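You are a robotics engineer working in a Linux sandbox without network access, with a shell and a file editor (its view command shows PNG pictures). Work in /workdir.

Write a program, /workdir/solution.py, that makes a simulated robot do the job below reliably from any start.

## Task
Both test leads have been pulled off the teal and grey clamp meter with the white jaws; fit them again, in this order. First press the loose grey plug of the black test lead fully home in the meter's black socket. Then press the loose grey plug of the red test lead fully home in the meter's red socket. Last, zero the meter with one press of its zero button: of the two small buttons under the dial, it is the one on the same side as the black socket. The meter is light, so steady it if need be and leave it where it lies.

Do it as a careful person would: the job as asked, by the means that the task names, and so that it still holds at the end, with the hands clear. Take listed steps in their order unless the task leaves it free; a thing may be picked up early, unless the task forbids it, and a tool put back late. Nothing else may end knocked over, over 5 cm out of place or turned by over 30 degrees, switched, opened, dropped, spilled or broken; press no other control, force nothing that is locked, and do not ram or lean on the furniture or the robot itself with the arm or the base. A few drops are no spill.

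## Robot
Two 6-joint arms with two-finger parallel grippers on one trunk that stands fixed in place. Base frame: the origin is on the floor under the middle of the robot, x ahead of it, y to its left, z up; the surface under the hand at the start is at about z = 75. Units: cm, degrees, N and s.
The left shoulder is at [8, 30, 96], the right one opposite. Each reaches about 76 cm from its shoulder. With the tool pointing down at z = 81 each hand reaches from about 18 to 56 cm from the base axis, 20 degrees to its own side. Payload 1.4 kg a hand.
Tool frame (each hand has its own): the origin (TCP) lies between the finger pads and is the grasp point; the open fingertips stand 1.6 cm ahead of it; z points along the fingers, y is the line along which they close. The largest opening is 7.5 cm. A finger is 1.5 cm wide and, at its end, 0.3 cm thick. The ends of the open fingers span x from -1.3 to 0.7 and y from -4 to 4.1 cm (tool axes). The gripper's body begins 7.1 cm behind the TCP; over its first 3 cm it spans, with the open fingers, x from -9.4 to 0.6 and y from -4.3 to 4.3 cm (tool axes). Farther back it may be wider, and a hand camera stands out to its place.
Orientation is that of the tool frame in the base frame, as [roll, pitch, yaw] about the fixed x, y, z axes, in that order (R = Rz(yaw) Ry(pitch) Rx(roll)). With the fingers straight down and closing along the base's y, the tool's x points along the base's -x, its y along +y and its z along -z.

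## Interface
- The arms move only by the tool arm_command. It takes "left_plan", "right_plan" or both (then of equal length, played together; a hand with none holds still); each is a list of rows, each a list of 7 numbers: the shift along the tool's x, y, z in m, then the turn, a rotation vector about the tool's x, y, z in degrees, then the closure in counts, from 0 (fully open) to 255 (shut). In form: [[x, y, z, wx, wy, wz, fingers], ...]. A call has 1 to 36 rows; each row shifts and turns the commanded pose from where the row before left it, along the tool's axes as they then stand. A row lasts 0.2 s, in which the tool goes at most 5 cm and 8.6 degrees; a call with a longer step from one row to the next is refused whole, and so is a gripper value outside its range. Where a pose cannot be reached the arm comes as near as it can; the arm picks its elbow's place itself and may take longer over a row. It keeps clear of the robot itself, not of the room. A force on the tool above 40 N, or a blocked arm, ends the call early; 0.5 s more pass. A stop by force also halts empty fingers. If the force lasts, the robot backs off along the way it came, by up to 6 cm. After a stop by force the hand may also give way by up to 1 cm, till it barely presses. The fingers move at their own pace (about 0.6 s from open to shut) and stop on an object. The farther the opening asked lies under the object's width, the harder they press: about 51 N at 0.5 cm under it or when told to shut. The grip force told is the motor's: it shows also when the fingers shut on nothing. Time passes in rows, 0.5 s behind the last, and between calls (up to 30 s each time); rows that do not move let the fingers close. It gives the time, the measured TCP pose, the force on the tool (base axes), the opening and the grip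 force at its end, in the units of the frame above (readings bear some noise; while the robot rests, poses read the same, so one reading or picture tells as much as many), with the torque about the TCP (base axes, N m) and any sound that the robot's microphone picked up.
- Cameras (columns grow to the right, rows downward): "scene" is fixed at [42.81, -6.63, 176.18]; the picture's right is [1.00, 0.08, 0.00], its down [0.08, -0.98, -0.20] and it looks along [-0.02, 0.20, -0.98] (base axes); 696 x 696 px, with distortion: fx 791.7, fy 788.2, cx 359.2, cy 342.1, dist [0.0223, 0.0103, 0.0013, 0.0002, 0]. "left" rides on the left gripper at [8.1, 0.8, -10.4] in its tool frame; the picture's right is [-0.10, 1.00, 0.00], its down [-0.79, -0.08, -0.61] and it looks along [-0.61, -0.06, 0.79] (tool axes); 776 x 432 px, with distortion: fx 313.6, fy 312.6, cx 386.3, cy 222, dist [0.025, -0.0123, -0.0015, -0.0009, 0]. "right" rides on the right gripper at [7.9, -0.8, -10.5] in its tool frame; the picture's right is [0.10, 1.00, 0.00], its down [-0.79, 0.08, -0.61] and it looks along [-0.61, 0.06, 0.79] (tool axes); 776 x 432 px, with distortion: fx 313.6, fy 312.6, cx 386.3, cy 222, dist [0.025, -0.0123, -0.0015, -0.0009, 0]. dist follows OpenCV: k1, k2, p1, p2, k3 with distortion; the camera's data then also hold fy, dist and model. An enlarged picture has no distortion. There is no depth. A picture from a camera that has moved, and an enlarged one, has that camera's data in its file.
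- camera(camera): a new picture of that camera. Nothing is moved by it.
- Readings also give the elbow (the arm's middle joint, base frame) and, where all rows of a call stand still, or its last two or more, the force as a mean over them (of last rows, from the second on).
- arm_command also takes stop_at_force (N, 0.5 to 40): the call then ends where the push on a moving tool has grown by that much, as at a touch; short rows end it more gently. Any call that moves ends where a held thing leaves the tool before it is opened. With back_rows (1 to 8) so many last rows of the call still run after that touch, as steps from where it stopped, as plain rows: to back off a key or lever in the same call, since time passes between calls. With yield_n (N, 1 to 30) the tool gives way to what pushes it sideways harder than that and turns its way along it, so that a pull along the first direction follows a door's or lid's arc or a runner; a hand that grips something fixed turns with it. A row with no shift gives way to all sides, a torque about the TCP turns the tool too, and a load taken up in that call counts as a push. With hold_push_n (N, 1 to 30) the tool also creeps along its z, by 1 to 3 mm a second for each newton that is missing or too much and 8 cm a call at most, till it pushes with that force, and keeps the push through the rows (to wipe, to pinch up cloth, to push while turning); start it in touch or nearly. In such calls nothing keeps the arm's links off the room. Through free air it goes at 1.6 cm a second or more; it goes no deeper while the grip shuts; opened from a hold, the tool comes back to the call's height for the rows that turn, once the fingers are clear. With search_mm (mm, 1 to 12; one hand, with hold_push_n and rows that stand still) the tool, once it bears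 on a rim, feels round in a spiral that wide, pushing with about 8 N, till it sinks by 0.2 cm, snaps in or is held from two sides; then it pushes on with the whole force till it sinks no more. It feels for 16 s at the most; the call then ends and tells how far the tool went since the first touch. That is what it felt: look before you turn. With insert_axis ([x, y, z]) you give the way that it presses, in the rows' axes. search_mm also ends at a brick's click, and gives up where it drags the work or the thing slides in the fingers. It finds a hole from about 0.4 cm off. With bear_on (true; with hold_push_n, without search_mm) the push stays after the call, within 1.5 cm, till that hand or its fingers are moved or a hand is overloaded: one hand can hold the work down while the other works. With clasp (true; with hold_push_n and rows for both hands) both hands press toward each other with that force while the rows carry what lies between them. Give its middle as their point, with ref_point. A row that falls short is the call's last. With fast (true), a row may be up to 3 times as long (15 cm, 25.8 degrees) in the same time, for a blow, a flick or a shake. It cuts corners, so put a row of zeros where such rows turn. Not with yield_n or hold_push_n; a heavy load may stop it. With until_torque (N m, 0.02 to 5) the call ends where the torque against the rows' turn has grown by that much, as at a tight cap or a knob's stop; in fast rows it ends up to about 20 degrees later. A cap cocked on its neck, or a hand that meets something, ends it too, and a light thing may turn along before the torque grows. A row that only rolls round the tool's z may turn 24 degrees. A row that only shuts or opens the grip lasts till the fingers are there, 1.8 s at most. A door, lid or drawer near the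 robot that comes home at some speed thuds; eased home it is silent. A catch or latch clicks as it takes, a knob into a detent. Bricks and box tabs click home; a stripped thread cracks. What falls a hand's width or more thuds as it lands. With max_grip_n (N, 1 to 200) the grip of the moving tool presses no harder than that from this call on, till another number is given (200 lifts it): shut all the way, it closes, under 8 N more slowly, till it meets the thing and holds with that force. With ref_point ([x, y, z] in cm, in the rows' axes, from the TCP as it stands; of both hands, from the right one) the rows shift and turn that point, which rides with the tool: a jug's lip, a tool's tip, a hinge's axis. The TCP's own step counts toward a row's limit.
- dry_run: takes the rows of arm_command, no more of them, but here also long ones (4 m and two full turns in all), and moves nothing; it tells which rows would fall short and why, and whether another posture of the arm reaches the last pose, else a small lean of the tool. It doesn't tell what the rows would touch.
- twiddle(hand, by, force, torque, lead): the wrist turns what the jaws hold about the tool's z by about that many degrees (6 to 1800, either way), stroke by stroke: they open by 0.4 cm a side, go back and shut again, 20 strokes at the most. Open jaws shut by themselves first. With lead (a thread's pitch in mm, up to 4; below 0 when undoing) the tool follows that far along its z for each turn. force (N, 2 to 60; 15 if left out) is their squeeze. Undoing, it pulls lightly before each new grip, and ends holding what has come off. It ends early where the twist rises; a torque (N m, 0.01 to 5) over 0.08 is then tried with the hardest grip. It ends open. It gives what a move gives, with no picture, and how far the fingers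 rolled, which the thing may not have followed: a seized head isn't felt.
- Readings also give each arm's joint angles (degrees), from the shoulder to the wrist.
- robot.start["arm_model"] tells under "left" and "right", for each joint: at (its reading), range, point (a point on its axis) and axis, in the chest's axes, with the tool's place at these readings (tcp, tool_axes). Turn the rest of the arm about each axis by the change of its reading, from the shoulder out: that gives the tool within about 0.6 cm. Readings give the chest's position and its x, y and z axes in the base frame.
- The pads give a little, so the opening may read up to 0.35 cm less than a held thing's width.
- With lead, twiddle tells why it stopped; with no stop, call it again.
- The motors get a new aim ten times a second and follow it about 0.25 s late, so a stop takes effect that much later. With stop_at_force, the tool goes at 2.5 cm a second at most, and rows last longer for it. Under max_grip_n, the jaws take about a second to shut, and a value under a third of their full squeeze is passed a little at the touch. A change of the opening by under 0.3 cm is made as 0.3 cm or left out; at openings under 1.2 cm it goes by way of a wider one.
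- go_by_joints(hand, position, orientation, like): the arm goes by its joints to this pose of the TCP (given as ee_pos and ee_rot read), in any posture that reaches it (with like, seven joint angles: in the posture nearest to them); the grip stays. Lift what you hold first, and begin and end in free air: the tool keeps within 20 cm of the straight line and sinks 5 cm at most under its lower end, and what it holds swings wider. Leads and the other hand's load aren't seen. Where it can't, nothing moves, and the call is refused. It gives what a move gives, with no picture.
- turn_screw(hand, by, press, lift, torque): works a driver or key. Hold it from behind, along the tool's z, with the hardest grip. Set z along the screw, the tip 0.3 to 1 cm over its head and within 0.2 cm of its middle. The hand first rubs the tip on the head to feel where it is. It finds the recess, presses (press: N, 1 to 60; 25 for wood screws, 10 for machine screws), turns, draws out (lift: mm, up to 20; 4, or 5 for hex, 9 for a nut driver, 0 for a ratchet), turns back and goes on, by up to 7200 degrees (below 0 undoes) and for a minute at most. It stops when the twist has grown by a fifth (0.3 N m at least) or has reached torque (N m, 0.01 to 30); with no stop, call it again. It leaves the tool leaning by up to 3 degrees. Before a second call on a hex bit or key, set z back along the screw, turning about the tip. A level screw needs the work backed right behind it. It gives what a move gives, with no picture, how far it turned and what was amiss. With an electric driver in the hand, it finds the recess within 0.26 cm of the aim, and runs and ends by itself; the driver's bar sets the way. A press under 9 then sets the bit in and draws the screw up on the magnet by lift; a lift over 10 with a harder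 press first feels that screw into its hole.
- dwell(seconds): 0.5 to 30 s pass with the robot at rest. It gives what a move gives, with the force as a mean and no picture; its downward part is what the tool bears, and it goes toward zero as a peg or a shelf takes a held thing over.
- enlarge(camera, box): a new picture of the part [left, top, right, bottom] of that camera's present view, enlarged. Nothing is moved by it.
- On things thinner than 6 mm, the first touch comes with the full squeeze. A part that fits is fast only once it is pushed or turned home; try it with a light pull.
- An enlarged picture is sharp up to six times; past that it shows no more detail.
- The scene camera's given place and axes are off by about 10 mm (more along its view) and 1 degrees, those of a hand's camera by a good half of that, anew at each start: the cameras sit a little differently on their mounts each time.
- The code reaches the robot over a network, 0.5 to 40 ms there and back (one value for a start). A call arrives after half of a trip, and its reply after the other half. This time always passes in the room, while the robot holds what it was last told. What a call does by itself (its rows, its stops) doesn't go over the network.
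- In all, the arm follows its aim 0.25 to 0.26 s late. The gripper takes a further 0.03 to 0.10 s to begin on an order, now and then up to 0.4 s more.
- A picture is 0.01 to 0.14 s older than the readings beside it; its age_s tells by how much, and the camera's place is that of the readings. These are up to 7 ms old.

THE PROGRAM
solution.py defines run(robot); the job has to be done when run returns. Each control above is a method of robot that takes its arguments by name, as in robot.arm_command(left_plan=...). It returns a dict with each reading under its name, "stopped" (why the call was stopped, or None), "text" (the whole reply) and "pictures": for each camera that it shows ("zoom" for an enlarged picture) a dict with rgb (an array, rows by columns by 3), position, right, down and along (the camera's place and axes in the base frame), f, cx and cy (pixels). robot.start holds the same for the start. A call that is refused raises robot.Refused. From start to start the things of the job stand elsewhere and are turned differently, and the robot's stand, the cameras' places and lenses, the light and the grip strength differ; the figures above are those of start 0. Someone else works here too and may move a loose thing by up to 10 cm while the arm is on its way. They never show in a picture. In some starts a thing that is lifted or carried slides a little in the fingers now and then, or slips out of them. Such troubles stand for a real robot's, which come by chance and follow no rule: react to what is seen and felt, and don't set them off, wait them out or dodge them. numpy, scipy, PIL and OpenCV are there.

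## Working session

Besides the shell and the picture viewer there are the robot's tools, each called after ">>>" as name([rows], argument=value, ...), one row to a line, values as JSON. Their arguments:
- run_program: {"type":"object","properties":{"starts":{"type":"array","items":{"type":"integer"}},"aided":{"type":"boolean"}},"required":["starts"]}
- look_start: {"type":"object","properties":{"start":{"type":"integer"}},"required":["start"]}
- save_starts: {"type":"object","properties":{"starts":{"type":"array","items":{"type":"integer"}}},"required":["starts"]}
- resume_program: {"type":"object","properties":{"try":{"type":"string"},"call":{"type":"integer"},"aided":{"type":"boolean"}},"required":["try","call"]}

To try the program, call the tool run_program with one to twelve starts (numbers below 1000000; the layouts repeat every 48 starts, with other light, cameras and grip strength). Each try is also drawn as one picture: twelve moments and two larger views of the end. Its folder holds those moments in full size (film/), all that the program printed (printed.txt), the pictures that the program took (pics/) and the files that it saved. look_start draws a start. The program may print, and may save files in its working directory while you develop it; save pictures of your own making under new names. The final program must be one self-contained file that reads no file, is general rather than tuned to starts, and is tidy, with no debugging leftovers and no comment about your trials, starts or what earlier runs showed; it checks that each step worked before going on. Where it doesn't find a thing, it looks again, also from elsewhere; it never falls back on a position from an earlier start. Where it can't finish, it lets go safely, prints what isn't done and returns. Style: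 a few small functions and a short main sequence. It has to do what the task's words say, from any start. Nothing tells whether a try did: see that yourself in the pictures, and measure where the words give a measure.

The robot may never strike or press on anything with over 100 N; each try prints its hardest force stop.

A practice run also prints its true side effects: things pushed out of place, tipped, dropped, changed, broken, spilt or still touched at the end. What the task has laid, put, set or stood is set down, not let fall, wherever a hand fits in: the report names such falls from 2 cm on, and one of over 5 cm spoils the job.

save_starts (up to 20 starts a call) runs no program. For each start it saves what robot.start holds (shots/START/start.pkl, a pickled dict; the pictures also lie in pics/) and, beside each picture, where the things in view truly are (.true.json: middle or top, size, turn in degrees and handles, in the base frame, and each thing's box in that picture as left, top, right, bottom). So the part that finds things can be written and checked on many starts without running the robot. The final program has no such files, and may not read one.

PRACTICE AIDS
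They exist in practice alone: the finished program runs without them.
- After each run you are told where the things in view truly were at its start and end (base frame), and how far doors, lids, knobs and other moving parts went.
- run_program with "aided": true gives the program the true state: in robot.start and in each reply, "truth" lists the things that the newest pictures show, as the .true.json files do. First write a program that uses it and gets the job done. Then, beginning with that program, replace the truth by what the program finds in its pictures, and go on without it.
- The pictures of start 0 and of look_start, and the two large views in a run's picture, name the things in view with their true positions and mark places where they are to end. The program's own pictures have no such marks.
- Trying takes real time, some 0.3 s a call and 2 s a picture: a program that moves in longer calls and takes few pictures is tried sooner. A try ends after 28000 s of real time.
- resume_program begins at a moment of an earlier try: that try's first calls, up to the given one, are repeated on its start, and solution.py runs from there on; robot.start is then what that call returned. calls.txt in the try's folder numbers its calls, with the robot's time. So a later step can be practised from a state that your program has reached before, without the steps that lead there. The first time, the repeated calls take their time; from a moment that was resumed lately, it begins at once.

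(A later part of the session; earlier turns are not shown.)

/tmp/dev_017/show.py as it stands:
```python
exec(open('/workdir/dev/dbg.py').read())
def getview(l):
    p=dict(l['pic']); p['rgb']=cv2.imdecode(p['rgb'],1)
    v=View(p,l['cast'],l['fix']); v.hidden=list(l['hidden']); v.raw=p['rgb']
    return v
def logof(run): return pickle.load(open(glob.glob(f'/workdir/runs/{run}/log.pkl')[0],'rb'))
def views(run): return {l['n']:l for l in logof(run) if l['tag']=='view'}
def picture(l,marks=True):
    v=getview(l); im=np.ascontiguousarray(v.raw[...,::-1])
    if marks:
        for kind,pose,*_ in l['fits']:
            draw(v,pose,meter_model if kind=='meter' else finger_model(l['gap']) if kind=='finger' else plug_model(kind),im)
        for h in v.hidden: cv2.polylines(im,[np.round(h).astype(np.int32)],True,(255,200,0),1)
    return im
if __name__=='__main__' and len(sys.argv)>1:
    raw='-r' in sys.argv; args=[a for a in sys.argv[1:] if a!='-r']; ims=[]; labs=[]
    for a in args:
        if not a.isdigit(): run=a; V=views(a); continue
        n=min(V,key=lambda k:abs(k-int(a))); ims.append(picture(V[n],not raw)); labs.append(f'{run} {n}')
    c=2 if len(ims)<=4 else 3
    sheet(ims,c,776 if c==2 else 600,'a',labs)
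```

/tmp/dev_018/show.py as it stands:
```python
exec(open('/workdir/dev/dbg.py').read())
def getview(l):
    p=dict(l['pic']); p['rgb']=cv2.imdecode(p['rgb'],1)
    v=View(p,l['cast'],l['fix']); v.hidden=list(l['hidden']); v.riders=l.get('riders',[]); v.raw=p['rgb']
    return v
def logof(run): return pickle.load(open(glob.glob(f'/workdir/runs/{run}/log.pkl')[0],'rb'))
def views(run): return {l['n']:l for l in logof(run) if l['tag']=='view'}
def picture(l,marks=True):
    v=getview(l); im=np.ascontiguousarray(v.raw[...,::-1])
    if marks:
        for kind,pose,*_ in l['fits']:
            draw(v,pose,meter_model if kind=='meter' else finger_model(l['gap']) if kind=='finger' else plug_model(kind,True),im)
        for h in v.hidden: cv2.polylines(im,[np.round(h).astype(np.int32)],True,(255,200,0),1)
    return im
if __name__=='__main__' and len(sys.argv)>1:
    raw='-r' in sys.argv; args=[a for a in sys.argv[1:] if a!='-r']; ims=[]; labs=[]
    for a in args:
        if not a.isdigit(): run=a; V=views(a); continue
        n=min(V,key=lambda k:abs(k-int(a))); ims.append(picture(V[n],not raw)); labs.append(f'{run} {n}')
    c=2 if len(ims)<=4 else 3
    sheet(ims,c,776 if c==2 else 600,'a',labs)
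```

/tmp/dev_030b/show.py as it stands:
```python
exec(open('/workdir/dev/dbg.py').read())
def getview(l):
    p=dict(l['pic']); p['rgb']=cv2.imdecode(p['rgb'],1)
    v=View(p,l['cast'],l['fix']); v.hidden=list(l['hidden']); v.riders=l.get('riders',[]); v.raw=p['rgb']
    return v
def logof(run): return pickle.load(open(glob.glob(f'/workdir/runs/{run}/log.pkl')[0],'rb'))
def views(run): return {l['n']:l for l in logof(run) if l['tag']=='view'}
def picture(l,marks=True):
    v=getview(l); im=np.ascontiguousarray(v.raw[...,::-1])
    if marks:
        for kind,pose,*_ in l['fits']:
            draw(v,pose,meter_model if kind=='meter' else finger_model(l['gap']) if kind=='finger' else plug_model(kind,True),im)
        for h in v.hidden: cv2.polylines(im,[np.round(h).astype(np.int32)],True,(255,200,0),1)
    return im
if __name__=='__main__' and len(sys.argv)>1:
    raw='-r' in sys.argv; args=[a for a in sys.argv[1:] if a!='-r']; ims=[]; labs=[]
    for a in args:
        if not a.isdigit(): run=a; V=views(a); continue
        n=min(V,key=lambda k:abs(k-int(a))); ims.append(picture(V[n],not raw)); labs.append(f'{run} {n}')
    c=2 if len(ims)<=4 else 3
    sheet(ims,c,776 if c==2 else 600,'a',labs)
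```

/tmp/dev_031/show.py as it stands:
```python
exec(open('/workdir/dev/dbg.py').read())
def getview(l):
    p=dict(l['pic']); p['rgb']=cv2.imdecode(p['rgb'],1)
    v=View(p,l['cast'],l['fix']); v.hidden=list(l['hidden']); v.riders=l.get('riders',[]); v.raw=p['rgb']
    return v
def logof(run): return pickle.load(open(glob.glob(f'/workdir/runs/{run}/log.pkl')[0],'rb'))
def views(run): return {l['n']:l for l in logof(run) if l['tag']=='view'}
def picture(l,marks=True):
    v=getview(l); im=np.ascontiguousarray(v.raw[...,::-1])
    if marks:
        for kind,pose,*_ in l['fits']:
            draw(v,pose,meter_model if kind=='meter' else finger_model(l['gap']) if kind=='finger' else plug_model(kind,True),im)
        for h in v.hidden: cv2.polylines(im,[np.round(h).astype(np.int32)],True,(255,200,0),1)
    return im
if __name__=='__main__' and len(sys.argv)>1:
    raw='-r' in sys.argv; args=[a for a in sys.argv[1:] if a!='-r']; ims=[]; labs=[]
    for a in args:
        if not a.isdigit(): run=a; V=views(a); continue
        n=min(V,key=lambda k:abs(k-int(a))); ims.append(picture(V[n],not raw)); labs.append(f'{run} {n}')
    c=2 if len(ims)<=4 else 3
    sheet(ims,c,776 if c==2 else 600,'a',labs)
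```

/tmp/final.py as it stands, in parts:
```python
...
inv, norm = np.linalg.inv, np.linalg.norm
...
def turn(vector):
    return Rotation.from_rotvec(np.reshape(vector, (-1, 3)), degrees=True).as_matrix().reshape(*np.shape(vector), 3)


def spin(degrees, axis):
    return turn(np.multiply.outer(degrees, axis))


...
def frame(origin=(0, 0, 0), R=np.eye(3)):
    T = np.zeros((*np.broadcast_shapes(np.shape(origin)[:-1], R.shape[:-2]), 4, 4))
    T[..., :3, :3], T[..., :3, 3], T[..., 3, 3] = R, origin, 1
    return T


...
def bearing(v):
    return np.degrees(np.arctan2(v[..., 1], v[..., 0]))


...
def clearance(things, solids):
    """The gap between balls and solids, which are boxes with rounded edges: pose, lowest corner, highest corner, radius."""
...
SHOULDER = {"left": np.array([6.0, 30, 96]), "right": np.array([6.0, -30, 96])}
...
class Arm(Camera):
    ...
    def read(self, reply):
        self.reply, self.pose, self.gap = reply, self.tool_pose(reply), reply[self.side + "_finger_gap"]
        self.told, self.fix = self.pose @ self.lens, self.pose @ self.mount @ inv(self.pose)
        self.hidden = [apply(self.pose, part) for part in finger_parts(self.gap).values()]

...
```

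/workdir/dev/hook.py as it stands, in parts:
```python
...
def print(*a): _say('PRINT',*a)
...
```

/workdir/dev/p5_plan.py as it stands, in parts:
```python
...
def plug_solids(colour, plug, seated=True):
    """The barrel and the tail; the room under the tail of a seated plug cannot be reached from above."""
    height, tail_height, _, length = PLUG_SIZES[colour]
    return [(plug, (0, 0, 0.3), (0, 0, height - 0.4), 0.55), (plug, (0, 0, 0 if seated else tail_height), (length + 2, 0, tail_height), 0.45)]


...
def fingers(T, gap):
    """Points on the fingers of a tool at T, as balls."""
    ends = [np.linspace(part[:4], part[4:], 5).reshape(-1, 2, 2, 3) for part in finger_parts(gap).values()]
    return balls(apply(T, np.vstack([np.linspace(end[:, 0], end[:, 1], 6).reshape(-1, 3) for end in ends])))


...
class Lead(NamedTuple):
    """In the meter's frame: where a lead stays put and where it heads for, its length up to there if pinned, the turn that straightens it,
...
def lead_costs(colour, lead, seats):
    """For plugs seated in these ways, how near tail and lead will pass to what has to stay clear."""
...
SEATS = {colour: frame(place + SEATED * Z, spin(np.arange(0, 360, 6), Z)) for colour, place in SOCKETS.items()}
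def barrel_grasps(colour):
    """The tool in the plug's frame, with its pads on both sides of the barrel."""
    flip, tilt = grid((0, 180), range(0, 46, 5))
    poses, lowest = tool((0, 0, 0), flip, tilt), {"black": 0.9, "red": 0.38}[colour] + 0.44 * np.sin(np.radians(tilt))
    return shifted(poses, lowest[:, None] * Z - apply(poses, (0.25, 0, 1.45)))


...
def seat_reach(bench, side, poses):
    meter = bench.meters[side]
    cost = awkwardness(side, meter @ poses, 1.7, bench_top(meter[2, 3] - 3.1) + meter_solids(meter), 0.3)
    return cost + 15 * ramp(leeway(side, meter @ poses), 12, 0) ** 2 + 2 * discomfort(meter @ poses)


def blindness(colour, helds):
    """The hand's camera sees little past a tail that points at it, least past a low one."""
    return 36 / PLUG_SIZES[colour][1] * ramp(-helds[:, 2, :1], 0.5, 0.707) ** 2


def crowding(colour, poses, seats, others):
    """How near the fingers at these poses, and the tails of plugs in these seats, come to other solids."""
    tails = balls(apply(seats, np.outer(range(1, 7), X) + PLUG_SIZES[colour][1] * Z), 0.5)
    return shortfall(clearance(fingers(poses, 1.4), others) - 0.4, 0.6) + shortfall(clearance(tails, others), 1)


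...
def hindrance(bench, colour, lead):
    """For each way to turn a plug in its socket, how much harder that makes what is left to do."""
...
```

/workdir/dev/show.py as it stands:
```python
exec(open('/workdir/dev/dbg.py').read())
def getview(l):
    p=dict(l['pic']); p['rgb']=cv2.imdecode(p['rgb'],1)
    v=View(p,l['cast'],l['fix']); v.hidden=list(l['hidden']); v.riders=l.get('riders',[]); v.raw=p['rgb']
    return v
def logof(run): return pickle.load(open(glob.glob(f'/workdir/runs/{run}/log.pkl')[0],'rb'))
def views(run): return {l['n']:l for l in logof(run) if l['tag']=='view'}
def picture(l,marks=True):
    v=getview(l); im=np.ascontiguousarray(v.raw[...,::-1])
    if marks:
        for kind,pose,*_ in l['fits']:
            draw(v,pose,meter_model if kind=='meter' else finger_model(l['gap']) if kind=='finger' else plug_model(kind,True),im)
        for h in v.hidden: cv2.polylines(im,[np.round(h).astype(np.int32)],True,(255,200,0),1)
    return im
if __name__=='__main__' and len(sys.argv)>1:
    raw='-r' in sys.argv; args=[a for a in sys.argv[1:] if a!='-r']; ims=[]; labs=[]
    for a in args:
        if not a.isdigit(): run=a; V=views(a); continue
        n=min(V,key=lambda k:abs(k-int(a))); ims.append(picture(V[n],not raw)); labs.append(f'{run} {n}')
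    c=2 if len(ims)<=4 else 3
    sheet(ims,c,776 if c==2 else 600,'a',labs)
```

```bash
cd /workdir; cat > dev/t60.py <<'E'
exec(open('dev/show.py').read().split("if __name__")[0])
class B:
    def __init__(s,m): s.meter=m; s.seated={}; s.failed=[]; s.meters={k:m for k in SHOULDER}; s.hindrance=0
    def doubt(s,k,T): return 0
    def failures(s,k): return 0
def table(meter,course):
    b=B(meter); lead=Lead(np.array(course),np.array(course),np.inf,0,False)
    tools=barrel_grasps('red'); seats=SEATS['red']; poses=seats@inv(inv(tools))[:,None]
    reach={s:seat_reach(b,s,poses) for s in SHOULDER}
    lc=lead_costs('red',lead,seats); bl=blindness('red',inv(tools))
    H=hindrance(b,'black',lead)
    for j in range(0,60,2):
        blk=SEATS['black'][j]; cr=crowding('red',poses,seats,plug_solids('black',blk)); line=f'black {bearing(blk[:3,0]):4.0f} H{H[j]:3.0f}'
        for s in SHOULDER:
            for fl in (0,1):
                c=(reach[s]+lc+bl+cr)[10*fl:10*fl+10]; i,k=np.unravel_index(c.argmin(),c.shape); i+=10*fl
                p=poses[i,k]
                line+=f' | {s[0]}{fl} {c.min():3.0f} y{bearing(seats[k,:3,0]):4.0f} t{5*(i%10):2d} re{reach[s][i,k]:3.0f} lc{lc[k]:3.0f} cr{cr[i,k]:3.0f} {clearance(fingers(p,1.4),plug_solids("black",blk)):.2f}' if c.min()<100 else f' | {s[0]}{fl} -'
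        print(line)
if __name__=='__main__':
    table(frame((58.3,-8.04,78.1),spin(92,Z)),(-15,10,-1.5))
    print()
    table(frame((56.16,-7.3,78.67),turn(np.array([-2.9,-0.5,0]))@spin(93,Z)),(-15,10,-1.5))
E
python3 dev/t60.py; grep PLUG runs/033_start141/log.txt
```

```text
black    0 H 36 | l0 - | l1 - | r0  35 y -12 t45 re 10 lc 17 cr  8 0.47 | r1  39 y 168 t35 re 25 lc  0 cr 10 0.41
black   12 H 36 | l0 - | l1 - | r0  25 y -90 t25 re 17 lc  0 cr  8 0.45 | r1  39 y 168 t35 re 25 lc  0 cr 10 0.41
black   24 H 17 | l0 - | l1 - | r0  24 y -90 t25 re 17 lc  0 cr  7 0.48 | r1  39 y 168 t35 re 25 lc  0 cr 10 0.41
black   36 H  8 | l0 - | l1 - | r0  24 y -90 t25 re 17 lc  0 cr  7 0.48 | r1  39 y 168 t35 re 25 lc  0 cr 10 0.41
black   48 H  5 | l0 - | l1 - | r0  24 y -90 t25 re 17 lc  0 cr  7 0.48 | r1  39 y 168 t35 re 25 lc  0 cr 10 0.41
black   60 H  2 | l0 - | l1 - | r0  24 y -90 t25 re 17 lc  0 cr  7 0.48 | r1  39 y 168 t35 re 25 lc  0 cr 10 0.41
black   72 H  0 | l0 - | l1 - | r0  24 y -90 t25 re 17 lc  0 cr  7 0.48 | r1  39 y 168 t35 re 25 lc  0 cr 10 0.41
black   84 H  0 | l0 - | l1 - | r0  24 y -90 t25 re 17 lc  0 cr  7 0.48 | r1  39 y 168 t35 re 25 lc  0 cr 10 0.41
black   96 H  0 | l0 - | l1 - | r0  24 y -90 t25 re 17 lc  0 cr  7 0.48 | r1  39 y 168 t35 re 25 lc  0 cr 10 0.41
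black  108 H  0 | l0 - | l1 - | r0  24 y -90 t25 re 17 lc  0 cr  7 0.48 | r1  39 y 168 t35 re 25 lc  0 cr 10 0.41
black  120 H  0 | l0 - | l1 - | r0  24 y -90 t25 re 17 lc  0 cr  7 0.48 | r1  39 y 168 t35 re 25 lc  0 cr 10 0.41
black  132 H  0 | l0 - | l1 - | r0  24 y -90 t25 re 17 lc  0 cr  7 0.48 | r1  39 y 168 t35 re 25 lc  0 cr 10 0.41
black  144 H  0 | l0 - | l1 - | r0  24 y -90 t25 re 17 lc  0 cr  7 0.48 | r1  39 y 168 t35 re 25 lc  0 cr 10 0.41
black  156 H  0 | l0 - | l1 - | r0  24 y -90 t25 re 17 lc  0 cr  7 0.48 | r1  39 y 168 t35 re 25 lc  0 cr 10 0.41
black  168 H  0 | l0 - | l1 - | r0  25 y -90 t25 re 17 lc  0 cr  8 0.45 | r1 -
black  180 H  0 | l0 - | l1 - | r0 - | r1 -
black -168 H  0 | l0 - | l1 - | r0 - | r1 -
black -156 H  0 | l0 - | l1 - | r0 - | r1 -
black -144 H  0 | l0 - | l1 - | r0 - | r1 -
black -132 H  0 | l0 - | l1 - | r0 - | r1 -
black -120 H  0 | l0 - | l1 - | r0 - | r1 -
black -108 H  0 | l0 - | l1 - | r0 - | r1 -
black  -96 H  0 | l0 - | l1 - | r0 - | r1 -
black  -84 H  0 | l0 - | l1 - | r0 - | r1 -
black  -72 H  0 | l0 - | l1 - | r0 - | r1 -
black  -60 H  0 | l0 - | l1 - | r0 - | r1 -
black  -48 H  0 | l0 - | l1 - | r0 - | r1 -
black  -36 H  3 | l0 - | l1 - | r0 - | r1 -
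black  -24 H  8 | l0 - | l1 - | r0  42 y -12 t45 re 10 lc 17 cr 15 0.46 | r1  39 y 168 t35 re 25 lc  0 cr 10 0.41
black  -12 H 13 | l0 - | l1 - | r0  35 y -12 t45 re 10 lc 17 cr  8 0.47 | r1  39 y 168 t35 re 25 lc  0 cr 10 0.41

black    0 H 52 | l0 - | l1 - | r0  30 y -12 t45 re  6 lc 17 cr  8 0.47 | r1  25 y 168 t35 re 11 lc  0 cr 10 0.41
black   12 H 51 | l0 - | l1 - | r0  15 y -90 t25 re  7 lc  0 cr  8 0.45 | r1  25 y 168 t35 re 11 lc  0 cr 10 0.41
black   24 H 11 | l0  23 y-168 t45 re 15 lc  0 cr  8 0.47 | l1  68 y  12 t40 re 30 lc 14 cr  8 0.45 | r0  14 y -90 t25 re  7 lc  0 cr  7 0.48 | r1  25 y 168 t35 re 11 lc  0 cr 10 0.41
black   36 H  5 | l0  23 y-168 t45 re 15 lc  0 cr  8 0.47 | l1  68 y  12 t40 re 30 lc 14 cr  8 0.45 | r0  14 y -90 t25 re  7 lc  0 cr  7 0.48 | r1  25 y 168 t35 re 11 lc  0 cr 10 0.41
black   48 H  3 | l0  23 y-168 t45 re 15 lc  0 cr  8 0.47 | l1  68 y  12 t40 re 30 lc 14 cr  8 0.45 | r0  14 y -90 t25 re  7 lc  0 cr  7 0.48 | r1  25 y 168 t35 re 11 lc  0 cr 10 0.41
black   60 H  1 | l0  23 y-168 t45 re 15 lc  0 cr  8 0.47 | l1  68 y  12 t40 re 30 lc 14 cr  8 0.45 | r0  14 y -90 t25 re  7 lc  0 cr  7 0.48 | r1  25 y 168 t35 re 11 lc  0 cr 10 0.41
black   72 H  0 | l0  23 y-168 t45 re 15 lc  0 cr  8 0.47 | l1  68 y  12 t40 re 30 lc 14 cr  8 0.45 | r0  14 y -90 t25 re  7 lc  0 cr  7 0.48 | r1  25 y 168 t35 re 11 lc  0 cr 10 0.41
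black   84 H  0 | l0  23 y-168 t45 re 15 lc  0 cr  8 0.47 | l1  68 y  12 t40 re 30 lc 14 cr  8 0.45 | r0  14 y -90 t25 re  7 lc  0 cr  7 0.48 | r1  25 y 168 t35 re 11 lc  0 cr 10 0.41
black   96 H  0 | l0  23 y-168 t45 re 15 lc  0 cr  8 0.47 | l1  68 y  12 t40 re 30 lc 14 cr  8 0.45 | r0  14 y -90 t25 re  7 lc  0 cr  7 0.48 | r1  25 y 168 t35 re 11 lc  0 cr 10 0.41
black  108 H  0 | l0  23 y-168 t45 re 15 lc  0 cr  8 0.47 | l1  68 y  12 t40 re 30 lc 14 cr  8 0.45 | r0  14 y -90 t25 re  7 lc  0 cr  7 0.48 | r1  25 y 168 t35 re 11 lc  0 cr 10 0.41
black  120 H  0 | l0  23 y-168 t45 re 15 lc  0 cr  8 0.47 | l1  68 y  12 t40 re 30 lc 14 cr  8 0.45 | r0  14 y -90 t25 re  7 lc  0 cr  7 0.48 | r1  25 y 168 t35 re 11 lc  0 cr 10 0.41
black  132 H  0 | l0  23 y-168 t45 re 15 lc  0 cr  8 0.47 | l1  68 y  12 t40 re 30 lc 14 cr  8 0.45 | r0  14 y -90 t25 re  7 lc  0 cr  7 0.48 | r1  25 y 168 t35 re 11 lc  0 cr 10 0.41
black  144 H  0 | l0  23 y-168 t45 re 15 lc  0 cr  8 0.47 | l1  68 y  12 t40 re 30 lc 14 cr  8 0.45 | r0  14 y -90 t25 re  7 lc  0 cr  7 0.48 | r1  25 y 168 t35 re 11 lc  0 cr 10 0.41
black  156 H  0 | l0  23 y-168 t45 re 15 lc  0 cr  8 0.47 | l1  68 y  12 t40 re 30 lc 14 cr  8 0.45 | r0  14 y -90 t25 re  7 lc  0 cr  7 0.48 | r1  25 y 168 t35 re 11 lc  0 cr 10 0.41
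black  168 H 38 | l0  23 y-168 t45 re 15 lc  0 cr  8 0.47 | l1  68 y  12 t40 re 30 lc 14 cr  8 0.45 | r0  15 y -90 t25 re  7 lc  0 cr  8 0.45 | r1  33 y 174 t35 re 21 lc  0 cr  8 0.47
black  180 H 38 | l0  23 y-168 t45 re 15 lc  0 cr  8 0.47 | l1  68 y  12 t40 re 30 lc 14 cr  8 0.45 | r0  31 y -84 t20 re 24 lc  0 cr  7 0.51 | r1 -
black -168 H 38 | l0  23 y-168 t45 re 15 lc  0 cr  8 0.47 | l1  68 y  12 t40 re 30 lc 14 cr  8 0.45 | r0 - | r1 -
black -156 H 38 | l0  30 y-168 t45 re 15 lc  0 cr 15 0.46 | l1  68 y  12 t40 re 30 lc 14 cr  9 0.45 | r0 - | r1 -
black -144 H 38 | l0 - | l1 - | r0 - | r1 -
black -132 H 38 | l0 - | l1 - | r0 - | r1 -
black -120 H 38 | l0 - | l1 - | r0 - | r1 -
black -108 H 38 | l0 - | l1 - | r0 - | r1 -
black  -96 H 38 | l0 - | l1 - | r0 - | r1 -
black  -84 H 38 | l0 - | l1 - | r0 - | r1 -
black  -72 H 38 | l0 - | l1 - | r0 - | r1 -
black  -60 H 39 | l0 - | l1 - | r0 - | r1 -
black  -48 H 39 | l0 - | l1 - | r0 - | r1 -
black  -36 H 41 | l0 - | l1 - | r0 - | r1 -
black  -24 H 42 | l0 - | l1 - | r0  37 y -12 t45 re  6 lc 17 cr 15 0.46 | r1  25 y 168 t35 re 11 lc  0 cr 10 0.41
black  -12 H 36 | l0 - | l1 - | r0  30 y -12 t45 re  6 lc 17 cr  8 0.47 | r1  25 y 168 t35 re 11 lc  0 cr 10 0.41
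 22   9.9 PLUG black [35.92 -8.83 75.01] z[0.02 0.   1.  ] h9 anchor [-1.36  3.43] free inf ease -158 lacks -inf spots 111
 76  91.0 PLUG red [ 50.29 -17.85  75.02] z[ 0.02 -0.05  1.  ] h-88 anchor [-34.26  40.12] free inf ease -50 lacks -inf spots 118
112 154.8 PLUG red [ 43.7  -17.08  75.08] z[0.24 0.01 0.97] h-55 anchor [-12.02  28.73] free inf ease -100 lacks -inf spots 111
146 213.2 PLUG red [ 52.24 -18.4   75.05] z[ 0.13 -0.05  0.99] h-68 anchor [-27.46  38.82] free inf ease -75 lacks -inf spots 122
180 269.2 PLUG red [ 49.8  -13.11  75.07] z[ 0.14 -0.14  0.98] h-76 anchor [-27.41  40.46] free inf ease -69 lacks -inf spots 112
215 327.0 PLUG red [ 44.69 -18.01  75.02] z[ 0.04 -0.02  1.  ] h-86 anchor [-10.59  28.47] free inf ease -71 lacks -inf spots 112
251 387.6 PLUG red [ 45.76 -10.87  75.08] z[ 0.17 -0.16  0.97] h-83 anchor [-11.29  29.54] free inf ease -75 lacks -inf spots 102
```

```bash
cd /workdir; awk '$1>=44 && $1<=148' runs/033_start113/log.txt | grep -E 'base|settle|move|PRINT|PLUG|SURVEY|fit right meter' | cut -c1-190 | head -120
```

```text
 44  72.1  fit right black [47.61 -6.02 83.3 ] z[ 0.06 -0.01  1.  ] h137 0.41 30 moved [-0.07  0.12  0.  ] 1
 44  72.1  fit right black [47.41 -5.82 82.98] z[ 0.1  -0.09  0.99] h135 0.39 31 moved [ 0.09 -0.07 -0.34] 6
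 44  72.1  fit right black [47.23 -5.61 82.81] z[ 0.33 -0.29  0.9 ] h136 0.46 42 moved [ 0.2  -0.14 -0.53] 24
 44  72.1  settle [ 1.94 -0.41 -2.87] 0.4
 45  79.1   move r 9 [50.09 -6.53 83.24] h137 t4 r1 lag [-0.11 -0.01 -0.61] F [0.5 0.2 1.2] gap 0.97 lee8
 46  79.1  fit right black [49.95 -6.41 80.73] z[ 0.04 -0.04  1.  ] h136 0.37 27 moved [-0.1   0.12 -0.02] 1
 46  79.1  fit right black [49.99 -6.44 80.76] z[-0.01 -0.    1.  ] h136 0.39 28 moved [ 0.33 -0.31  0.01] 4
 46  79.1  fit right black [50.74 -7.27 81.11] z[ 0.24 -0.12  0.96] h138 0.45 44 moved [ 1.37 -1.42  0.34] 13
 47  79.1  fit right meter [49.12 -7.04 78.43] z[ 0.06 -0.01  1.  ] h-19 0.87 327 moved [-0.    0.35  0.07] 1
 47  79.1   base [ 0.56 -0.24  2.36]
 48  83.0   move r 3 [49.62 -6.24 82.69] h137 t4 r2 lag [-0.05  0.1  -0.32] F [-3.8 -3.6 -0.6] gap 0.97 lee9
 49  83.0  fit right black [49.54 -6.33 80.22] z[ 0.06 -0.02  1.  ] h135 0.28 22 moved [-0.02 -0.06  0.02] 2
 49  83.0  fit right black [49.42 -6.08 80.08] z[ 0.01 -0.04  1.  ] h134 0.39 27 moved [ 0.16 -0.03 -0.16] 3
 49  83.0  fit right black [49.2  -5.93 79.74] z[ 0.31 -0.26  0.91] h135 0.42 38 moved [ 0.22 -0.17 -0.51] 21
 50  83.0  fit right meter [49.11 -7.05 78.47] z[ 0.06 -0.01  1.  ] h-19 0.88 333 moved [-0.   -0.01  0.04] 0
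 50  83.0   base [ 0.05 -0.13  1.74]
 51  87.2   move r 3 [49.96 -5.9  82.23] h137 t3 r0 lag [-0.41 -0.11 -0.68] F [1.8 0.5 0.3] gap 0.97 lee9
 52  87.2  fit right black [49.8  -5.83 79.73] z[ 0.04 -0.04  1.  ] h135 0.31 23 moved [-0.14  0.07 -0.01] 2
 52  87.2  fit right black [49.66 -5.61 79.48] z[ 0.06 -0.09  0.99] h136 0.39 29 moved [ 0.15 -0.06 -0.27] 3
 52  87.2  fit right black [49.42 -5.35 79.23] z[ 0.32 -0.31  0.89] h137 0.46 40 moved [ 0.19 -0.08 -0.54] 23
 53  87.2  fit right meter [49.09 -7.06 78.48] z[ 0.06 -0.    1.  ] h-19 0.85 314 moved [-0.02 -0.01  0.01] 0
 53  87.2   base [0.34 0.36 1.3 ]
 54  91.3   move r 3 [49.68 -6.03 81.91] h137 t3 r1 lag [-0.52 -0.19 -0.71] F [3.6 1.2 2.4] gap 0.97 lee10
 55  91.3  fit right black [49.51 -5.96 79.43] z[ 0.04 -0.01  1.  ] h137 0.33 23 moved [-0.13  0.1   0.01] 1
 55  91.3  fit right black [49.99 -6.66 79.6 ] z[ 0.17 -0.08  0.98] h134 0.38 36 moved [ 0.77 -0.97  0.16] 9
 55  91.3  fit right black [49.11 -5.54 78.9 ] z[ 0.32 -0.3   0.9 ] h136 0.47 40 moved [ 0.18 -0.12 -0.56] 24
 56  91.3  fit right meter [49.1  -7.09 78.46] z[ 0.06 -0.01  1.  ] h-19 0.87 315 moved [ 0.01 -0.03 -0.02] 0
 56  91.3   base [0.11 0.15 0.98]
 57  94.6   move r 2 [49.63 -6.08 81.93] h136 t3 r1 lag [-0.58 -0.24 -0.78] F [1.6 0.8 1.7] gap 0.97 lee10
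 58  94.6  fit right black [49.49 -6.04 79.42] z[ 0.04 -0.01  1.  ] h136 0.33 25 moved [-0.11  0.09 -0.01] 1
 58  94.6  fit right black [49.5  -6.05 79.42] z[0.01 0.02 1.  ] h136 0.36 26 moved [ 0.31 -0.28 -0.02] 3
 58  94.6  fit right black [50.   -6.66 79.57] z[ 0.21 -0.1   0.97] h136 0.48 46 moved [ 1.08 -1.18  0.12] 11
 59  94.6  fit right meter [49.12 -7.12 78.45] z[ 0.06 -0.    1.  ] h-19 0.87 319 moved [ 0.02 -0.03 -0.02] 0
 59  94.6   base [0.06 0.08 1.01]
 60  99.4   move r 6 [49.58 -6.08 81.88] h136 t2 r1 lag [-0.65 -0.31 -1.98] F [3.8 2.5 6.8] gap 0.97 lee10
 61 101.1   move r 6 [49.63 -6.12 81.8 ] h136 t2 r1 lag [-0.79 -0.34 -3.1 ] F [3.8 3.  9. ] gap 0.97 lee10
 62 101.1  fit right black [49.53 -6.08 79.31] z[0.03 0.01 1.  ] h137 0.32 22 moved [-0.11  0.11  0.01] 1
 62 101.1  fit right black [50.04 -6.7  79.45] z[ 0.13 -0.08  0.99] h135 0.38 36 moved [ 0.8  -0.9   0.13] 8
 62 101.1  fit right black [49.98 -6.65 79.4 ] z[ 0.23 -0.15  0.96] h136 0.49 47 moved [ 1.03 -1.12  0.08] 15
 63 101.1  fit right meter [49.16 -7.14 78.28] z[ 0.06 -0.    1.  ] h-19 0.86 315 moved [ 0.04 -0.02 -0.17] 0
 63 101.1   base [0.07 0.05 1.05]
 64 105.2   move r 4 [49.62 -6.2  81.89] h136 t2 r1 lag [-0.78 -0.26 -1.19] F [0.9 0.3 4.3] gap 0.97 lee10
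 64 105.2  settle [0.02 0.05 0.86] 1.9
 65 107.5   move r 9 [49.05 -6.37 82.16] h137 t4 r4 lag [-0.11 -0.02 -0.6 ] F [ 1.  -0.4  0.9] gap 0.97 lee8
 66 107.5  fit right black [48.98 -6.58 79.63] z[ 0.12 -0.02  0.99] h135 0.34 28 moved [ 0.09 -0.14 -0.04] 2
 66 107.5  fit right black [48.85 -6.56 79.5 ] z[ 0.32 -0.15  0.93] h135 0.44 40 moved [ 0.14 -0.26 -0.16] 14
 66 107.5  fit right black [48.76 -6.36 79.46] z[ 0.44 -0.3   0.85] h135 0.57 55 moved [ 0.33 -0.34 -0.25] 26
 67 107.5  fit right meter [49.1  -7.1  78.48] z[ 0.06 -0.01  1.  ] h-19 0.86 319 moved [-0.07  0.04  0.21] 0
 67 107.5   base [-0.48 -0.46  1.17]
 67 107.5  settle [0.63 0.26 0.82] 2.1
 68 112.7   move r 9 [49.41 -6.23 82.56] h137 t3 r3 lag [ 0.11  0.1  -0.19] F [ 0.6 -0.7  0.8] gap 0.97 lee8
 69 112.7  fit right black [49.35 -6.38 80.03] z[ 0.07 -0.    1.  ] h135 0.31 23 moved [ 0.03 -0.08 -0.04] 2
 69 112.7  fit right black [49.3  -6.35 79.92] z[0.05 0.   1.  ] h134 0.32 25 moved [ 0.24 -0.25 -0.12] 1
 69 112.7  fit right black [49.07 -6.05 79.75] z[ 0.43 -0.34  0.84] h135 0.60 57 moved [ 0.29 -0.23 -0.32] 30
 70 112.7  fit right meter [49.15 -7.1  78.5 ] z[ 0.06 -0.01  1.  ] h-19 0.86 329 moved [0.05 0.   0.02] 0
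 70 112.7   base [-0.19 -0.21  1.57]
 71 116.7   move r 3 [49.49 -6.2  81.98] h137 t3 r3 lag [ 0.22  0.2  -0.34] F [-6.  -3.5  0.3] gap 0.97 lee8
 72 116.7  fit right black [49.28 -6.16 79.5 ] z[0.07 0.01 1.  ] h137 0.28 19 moved [-0.11  0.13  0.02] 0
 72 116.7  fit right black [49.37 -6.22 79.59] z[-0.    0.07  1.  ] h137 0.35 23 moved [ 0.38 -0.34  0.06] 6
 72 116.7  fit right black [48.84 -5.81 79.01] z[ 0.44 -0.35  0.83] h135 0.48 42 moved [ 0.14 -0.19 -0.53] 31
 73 116.7  fit right meter [49.18 -7.08 78.48] z[ 0.06 -0.01  1.  ] h-19 0.87 319 moved [ 0.03  0.01 -0.02] 0
 73 116.7   base [-0.12 -0.18  1.01]
 74 120.4   move r 2 [49.76 -5.95 81.95] h137 t3 r2 lag [ 0.09  0.06 -0.47] F [-9.7 -6.1 -0.2] gap 0.97 lee8
 75 120.4  fit right black [49.57 -5.88 79.44] z[ 0.05 -0.    1.  ] h136 0.26 19 moved [-0.12  0.14 -0.01] 1
 75 120.4  fit right black [49.57 -5.86 79.39] z[-0.01  0.02  1.  ] h135 0.31 21 moved [ 0.29 -0.26 -0.07] 4
 75 120.4  fit right black [49.14 -5.53 78.97] z[ 0.4  -0.32  0.86] h135 0.48 41 moved [ 0.15 -0.21 -0.51] 29
 76 120.4  fit right meter [49.15 -7.06 78.51] z[ 0.06 -0.01  1.  ] h-19 0.84 305 moved [-0.03  0.02  0.03] 0
 76 120.4   base [0.11 0.17 0.97]
 77 123.5   move r 2 [49.72 -5.95 81.97] h136 t2 r2 lag [-0.03 -0.04 -0.6 ] F [-4.7 -4.6  0.5] gap 0.97 lee8
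 78 123.5  fit right black [49.58 -5.91 79.46] z[0.05 0.01 1.  ] h136 0.27 19 moved [-0.08  0.13 -0.02] 1
 78 123.5  fit right black [49.58 -5.9  79.4 ] z[-0.01  0.03  1.  ] h135 0.32 23 moved [ 0.29 -0.27 -0.07] 4
 78 123.5  fit right black [50.17 -6.64 79.69] z[ 0.19 -0.1   0.98] h134 0.41 39 moved [ 1.16 -1.28  0.21] 10
 79 123.5  fit right meter [49.15 -7.06 78.45] z[ 0.06 -0.01  1.  ] h-19 0.85 312 moved [-0.   -0.   -0.05] 0
 79 123.5   base [0.09 0.14 1.04]
 80 126.6   move r 2 [49.74 -5.94 81.96] h136 t2 r2 lag [-0.18 -0.15 -0.77] F [5.3 2.9 3.9] gap 0.97 lee8
 81 126.6  fit right black [49.59 -5.89 79.41] z[0.05 0.   1.  ] h136 0.28 20 moved [-0.1   0.13 -0.06] 1
 81 126.6  fit right black [49.67 -5.95 79.5 ] z[-0.01  0.05  1.  ] h136 0.35 24 moved [ 0.37 -0.33  0.07] 5
 81 126.6  fit right black [49.15 -5.53 78.88] z[ 0.37 -0.3   0.88] h135 0.47 40 moved [ 0.14 -0.19 -0.55] 26
 82 126.6  fit right meter [49.17 -7.08 78.44] z[ 0.05 -0.01  1.  ] h-19 0.86 313 moved [ 0.03 -0.02 -0.01] 0
 82 126.6   base [0.08 0.17 1.04]
 83 129.3   move r 2 [49.73 -5.94 81.94] h136 t2 r2 lag [-0.31 -0.29 -0.93] F [5.2 3.4 4.7] gap 0.97 lee9
 84 129.3  fit right black [49.55 -5.93 79.4 ] z[ 0.05 -0.    1.  ] h135 0.29 20 moved [-0.13  0.11 -0.04] 1
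 84 129.3  fit right black [49.55 -5.9  79.34] z[-0.01  0.02  1.  ] h135 0.34 23 moved [ 0.28 -0.25 -0.08] 4
 84 129.3  fit right black [49.13 -5.57 78.91] z[ 0.39 -0.31  0.87] h135 0.45 39 moved [ 0.14 -0.2  -0.52] 28
 85 129.3  fit right meter [49.15 -7.1  78.46] z[ 0.05 -0.01  1.  ] h-19 0.85 310 moved [-0.02 -0.02  0.01] 0
 85 129.3   base [0.1  0.19 1.01]
 86 132.5   move r 2 [49.73 -5.98 81.93] h136 t2 r2 lag [-0.45 -0.39 -1.07] F [5.4 3.9 4.3] gap 0.97 lee9
 87 132.5  fit right black [49.58 -5.98 79.43] z[0.04 0.01 1.  ] h135 0.29 21 moved [-0.1  0.1 -0. ] 2
 87 132.5  fit right black [50.22 -6.75 79.79] z[ 0.12 -0.02  0.99] h134 0.34 30 moved [ 0.92 -1.06  0.35] 5
 87 132.5  fit right black [49.15 -5.6  78.89] z[ 0.35 -0.26  0.9 ] h135 0.46 40 moved [ 0.14 -0.19 -0.56] 25
 88 132.5  fit right meter [49.17 -7.12 78.45] z[ 0.05 -0.01  1.  ] h-19 0.86 314 moved [ 0.02 -0.02 -0.01] 0
 88 132.5   base [0.09 0.16 1.  ]
 89 136.3   move r 6 [49.73 -6.07 81.8 ] h136 t2 r2 lag [-0.68 -0.44 -2.25] F [4.3 2.6 6.5] gap 0.97 lee10
 90 138.1   move r 6 [49.71 -6.1  81.77] h136 t1 r1 lag [-0.9  -0.45 -3.4 ] F [ 4.3  3.5 11. ] gap 0.97 lee11
 91 138.1  fit right black [49.64 -6.07 79.27] z[0.02 0.01 1.  ] h136 0.28 20 moved [-0.09  0.13 -0.  ] 1
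 91 138.1  fit right black [49.72 -6.12 79.36] z[-0.04  0.06  1.  ] h136 0.35 24 moved [ 0.37 -0.33  0.09] 4
 91 138.1  fit right black [50.08 -6.76 79.44] z[ 0.2  -0.08  0.98] h134 0.43 41 moved [ 1.01 -1.25  0.16] 12
 92 138.1  fit right meter [49.22 -7.22 78.29] z[ 0.06 -0.    1.  ] h-20 0.86 309 moved [ 0.05 -0.1  -0.16] 0
 92 138.1   base [0.09 0.14 1.01]
 93 141.4   move r 4 [49.66 -6.08 81.89] h136 t1 r1 lag [-0.85 -0.47 -1.52] F [-0.4  0.   3.2] gap 0.97 lee11
 93 141.4  settle [ 0.05 -0.16  0.93] 1.7
 94 143.7   move r 9 [49.09 -6.7  81.94] h136 t4 r4 lag [-0.15 -0.01 -0.63] F [-3.6 -3.5  0.2] gap 0.97 lee9
 95 143.7  fit right black [48.87 -6.69 79.48] z[0.07 0.01 1.  ] h135 0.33 24 moved [-0.05  0.11  0.03] 2
 95 143.7  fit right black [48.8  -6.63 79.32] z[0.03 0.02 1.  ] h134 0.38 26 moved [ 0.21 -0.22 -0.17] 2
 95 143.7  fit right black [48.09 -6.05 78.97] z[ 0.54 -0.43  0.72] h132 0.68 62 moved [-0.22  0.08 -0.54] 41
 96 143.7  fit right meter [49.14 -7.09 78.46] z[ 0.07 -0.01  1.  ] h-19 0.87 327 moved [-0.08  0.14  0.16] 1
 96 143.7   base [-1.36 -0.36  0.44]
 96 143.7 PRINT Starting this step again: the target has turned.
 97 147.0   move l 3 [24.93 45.06 93.85] h35 t15 r0 lag [ 0.07 -0.06  0.15] F [-0.4  0.2 -1.3] gap 7.5 lee15
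 98 148.6   move r 4 [47.26 -8.18 85.74] h136 t4 r5 lag [-0.03 -0.24  0.6 ] F [ 9.8  6.7 -0.6] gap 0.97 lee7
 99 150.4   move r 6 [37.86 -4.47 86.28] h136 t-15 r1 lag [-0.01 -0.02  0.56] F [ 5.6  6.9 -1.5] gap 0.97 lee26
 99 150.4  settle [ 0.01 -0.01 -6.44] 0.8
100 152.9   move r 10 [37.93 -4.32 80.64] h137 t-15 r-1 lag [-0.01 -0.16 -0.24] F [-1.1 -2.4  1.6] gap 0.97 lee27
101 154.0   move r 3 [38.02 -4.23 80.3 ] h137 t-15 r-1 lag [-0.1  -0.25 -0.51] F [-0.1 -0.3  2.4] gap 0.97 lee27
102 155.2   move r 3 [37.97 -4.26 79.63] h137 t-15 r-1 lag [-0.05 -0.22 -0.44] F [ 0.2 -1.   1.2] gap 0.97 lee27
103 156.3   move r 3 [37.94 -4.27 78.96] h137 t-15 r-1 lag [-0.02 -0.2  -0.38] F [-0.1 -1.3  0.6] gap 0.97 lee27
104 157.4   move r 3 [38.01 -4.2  78.5 ] h137 t-15 r-1 lag [-0.09 -0.27 -0.53] F [ 0.3 -0.6  2.3] gap 0.97 lee27
105 158.6   move r 3 [38.04 -4.22 78.46] h137 t-15 r-1 lag [-0.12 -0.25 -1.1 ] F [-0.5 -0.8  4.7] gap 0.97 lee27
106 160.5   move r 3 [37.96 -4.41 77.91] h137 t-15 r-0 lag [-0.04 -0.06 -0.55] F [-1.3 -2.5  1.9] gap 1.78 lee27
107 162.0   move r 5 [37.73 -4.76 81.68] h137 t-15 r0 lag [0.19 0.29 0.68] F [-0.1  0.4 -1.5] gap 1.77 lee27
```

```bash
cd /workdir; awk '$1>=36 && $1<=44' runs/033_start113/log.txt | cut -c1-190 | head -40; python3 dev/show.py 033_start113 -r 39 42 44 69
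```

```text
 36  56.8   move r 8 [29.09 -8.28 77.82] h3 t-6 r1 lag [-0.11 -0.06 -0.43] F [ 0.3 -0.6  2.3] gap 2.59 lee9
 37  58.2   move r 3 [28.9  -8.22 78.74] h4 t-7 r1 lag [ 0.08 -0.12 -1.35] F [ 0.1 -0.8  7.3] gap 1.0 lee9
 37  58.2 TAKEN 1.0
 38  59.5   move r 4 [26.54 -7.93 81.19] h4 t-6 r1 lag [-0.73 -0.6   0.25] F [ 4.2  2.  -1.8] gap 0.99 lee14
 39  59.5  fit right black [26.15 -7.97 78.67] z[ 0.11 -0.01  0.99] h4 0.49 37 moved [-0.01 -0.08 -0.05] 1
 39  59.5  fit right black [26.13 -7.98 78.67] z[0.15 0.02 0.99] h3 0.52 40 moved [-0.42 -0.04  0.04] 3
 39  59.5  fit right black [26.59 -7.91 78.11] z[-0.28 -0.04  0.96] h3 0.51 46 moved [-0.35  0.   -0.48] 23
 40  63.6   move r 4 [29.14 -8.8  85.45] h3 t-7 r-0 lag [ 0.23 -0.01  0.47] F [-0.6  0.5 -2.6] gap 0.97 lee22
 41  63.6  fit right black [28.65 -8.91 83.03] z[0.14 0.03 0.99] h3 0.40 32 moved [-0.06 -0.08  0.04] 2
 41  63.6  fit right black [29.09 -8.99 82.44] z[-0.    0.07  1.  ] h3 0.42 40 moved [ 0.05 -0.1  -0.54] 9
 41  63.6  fit right black [29.19 -8.97 82.31] z[-0.15  0.04  0.99] h4 0.47 44 moved [-0.25 -0.11 -0.61] 17
 42  72.1   move r 25 [47.75 -6.09 85.79] h137 t3 r2 lag [ 0.27 -0.05 -0.3 ] F [-10.6  -4.7  -1.1] gap 0.97 lee10
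 43  72.1  fit right meter [49.12 -7.4  78.36] z[ 0.06 -0.02  1.  ] h-20 1.00 338 moved [ 0.17 -0.34  0.06] 1
 44  72.1  fit right black [47.61 -6.02 83.3 ] z[ 0.06 -0.01  1.  ] h137 0.41 30 moved [-0.07  0.12  0.  ] 1
 44  72.1  fit right black [47.41 -5.82 82.98] z[ 0.1  -0.09  0.99] h135 0.39 31 moved [ 0.09 -0.07 -0.34] 6
 44  72.1  fit right black [47.23 -5.61 82.81] z[ 0.33 -0.29  0.9 ] h136 0.46 42 moved [ 0.2  -0.14 -0.53] 24
 44  72.1 CARRY yaw 156 sl0 h137 t3 r2
 44  72.1  settle [ 1.94 -0.41 -2.87] 0.4
```

View /workdir/viz/a.png

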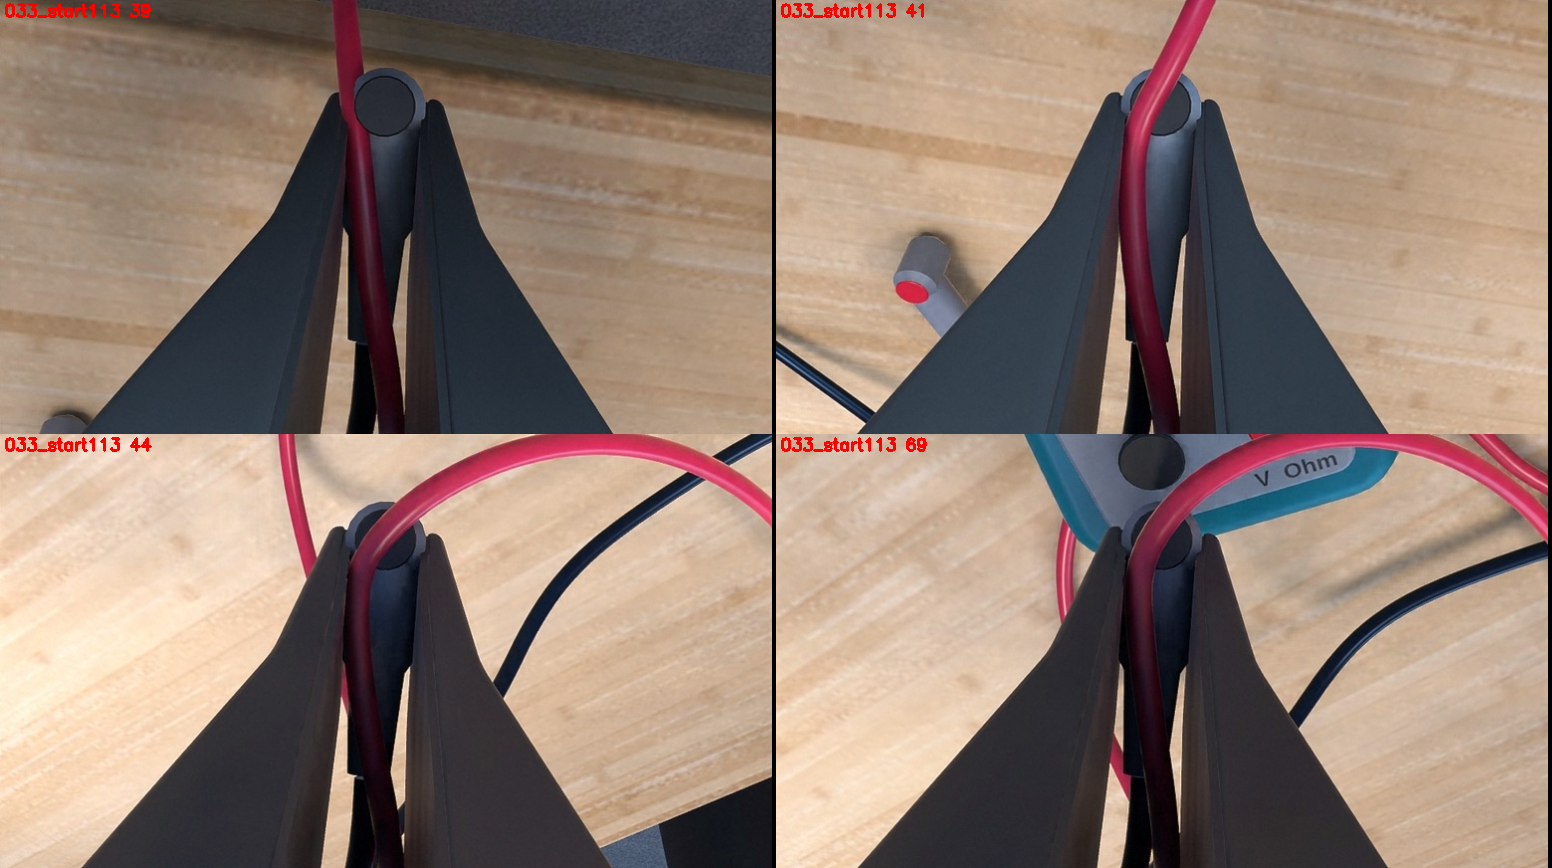

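```bash
cd /workdir; awk '($1>=113 && $1<=158)' runs/033_start137/log.txt | grep -E 'base|settle|PRESS|PRINT|fit left black|move l 3[0-9]|STOP' | cut -c1-170 | awk '!/fit left black/ || NR%4==0' | head -70; awk '($1>=238 && $1<=301)' runs/033_start137/log.txt | grep -E 'base|settle|PRESS|PRINT|move l 3[0-9]|STOP' | cut -c1-170
```

```text
115 161.6  settle [ 4.51  1.08 -3.96] 7.1
118 166.2   base [-0.09  0.5   2.32]
121 167.6   base [0.11 0.14 1.85]
124 169.0   base [-0.02 -0.04  0.94]
127 171.1   base [ 0.03 -0.14  0.22]
128 179.1   move l 33 [57.56 -4.23 79.93] h-12 t41 r2 lag [ 0.02  0.15 -0.08] F [ 8.  -6.1  1.3] gap 0.99 lee9
128 179.1 PRESS 17
130 179.1   base [ 0.03 -0.1   0.26]
131 186.8   move l 33 [57.51 -4.3  79.88] h-12 t41 r2 lag [0.05 0.07 0.05] F [-0.2  0.   0.2] gap 0.99 lee9
131 186.8 PRESS 22
133 186.8   base [ 0.06 -0.11  0.21]
134 188.4  settle [ 0.38 -0.45  1.48] 12.8
137 190.9   base [-0.04  0.56  4.22]
139 192.9  fit left black [58.36 -4.35 79.55] z[0.01 0.01 1.  ] h-4 0.88 31 moved [ 0.16 -0.03 -0.03] 1
140 192.9   base [-0.19  0.05  2.5 ]
144 194.3   base [-0.15 -0.13  1.97]
146 197.3  fit left black [58.   -4.35 77.83] z[0.02 0.01 1.  ] h-4 0.89 31 moved [-0.07  0.03  0.02] 1
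148 197.3   base [ 0.04 -0.04  0.8 ]
151 200.6   base [ 0.15 -0.06  0.27]
152 208.5   move l 33 [57.33 -4.24 79.42] h-10 t54 r-1 lag [-0.03  0.04 -0.02] F [-1.7  1.9  1.2] gap 0.99 lee28
152 208.5 PRESS 17
153 208.5  fit left black [57.87 -4.38 77.41] z[ 0.01 -0.    1.  ] h-5 0.57 17 moved [-0.56  0.08  0.07] 2
154 208.5   base [ 0.13 -0.05  0.29]
155 216.2   move l 33 [57.36 -4.22 79.46] h-10 t54 r-2 lag [-0.03 -0.02 -0.04] F [ 1.  -0.2  0.2] gap 0.99 lee28
155 216.2 PRESS 22
156 216.2  fit left black [58.08 -4.42 77.43] z[0.02 0.02 1.  ] h-4 0.55 16 moved [ 0.03 -0.    0.04] 0
157 216.2   base [ 0.26 -0.04  0.37]
158 221.4 STOPPED stopped in row 20 (left hand): the arm was blocked; the commanded pose is now the measured one
158 221.4 PRINT Starting this step again: the left arm has stopped in row 20 (left hand): the arm was blocked; the commanded pose is now the measured one.
239 356.1  settle [ 1.96 -3.52 -1.35] 10.0
242 362.6   base [ 0.29 -0.42  1.89]
242 362.6  settle [ 0.16 -0.18  0.05] 11.1
245 365.5   base [ 0.05 -0.27  2.08]
248 367.7   base [ 0.11 -0.13  1.26]
252 370.6   base [-0.04 -0.1   0.11]
253 380.4   move l 33 [56.87 -2.93 79.81] h-60 t49 r-3 lag [ 0.19 -0.09 -0.1 ] F [-3.6  0.6  0.4] gap 0.99 lee23
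253 380.4 PRESS 17
256 380.4   base [ 0.11 -0.14  0.11]
257 384.2  settle [ 0.58 -0.15  1.88] 3.4
260 386.7   base [ 0.34 -0.44  2.93]
263 388.3   base [ 0.04 -0.26  2.85]
266 389.7   base [ 0.3  -0.45  1.98]
269 391.7   base [ 0.4  -0.39  0.8 ]
272 393.2   base [ 0.13 -0.25  0.73]
275 395.3   base [-0.01 -0.2   0.27]
276 403.2   move l 33 [56.61 -2.73 79.77] h-58 t48 r-3 lag [ 0.37 -0.22  0.06] F [-8.   2.7  1. ] gap 0.99 lee24
276 403.2 PRESS 17
279 403.2   base [ 0.39 -0.45  0.09]
280 407.2  settle [ 0.77 -0.5   1.85] 4.0
283 409.8   base [ 0.24 -0.12  3.06]
286 411.1   base [ 0.03 -0.35  2.8 ]
289 412.5   base [ 0.23 -0.34  1.97]
292 414.1   base [ 0.27 -0.3   1.07]
296 415.4   base [ 0.35 -0.3   0.58]
300 418.2   base [ 0.03 -0.19  0.74]
```

```bash
cd /workdir; python3 dev/show.py 033_start137 127 130 151 252 255 275 278 299 300
```

```text
(no output)
```

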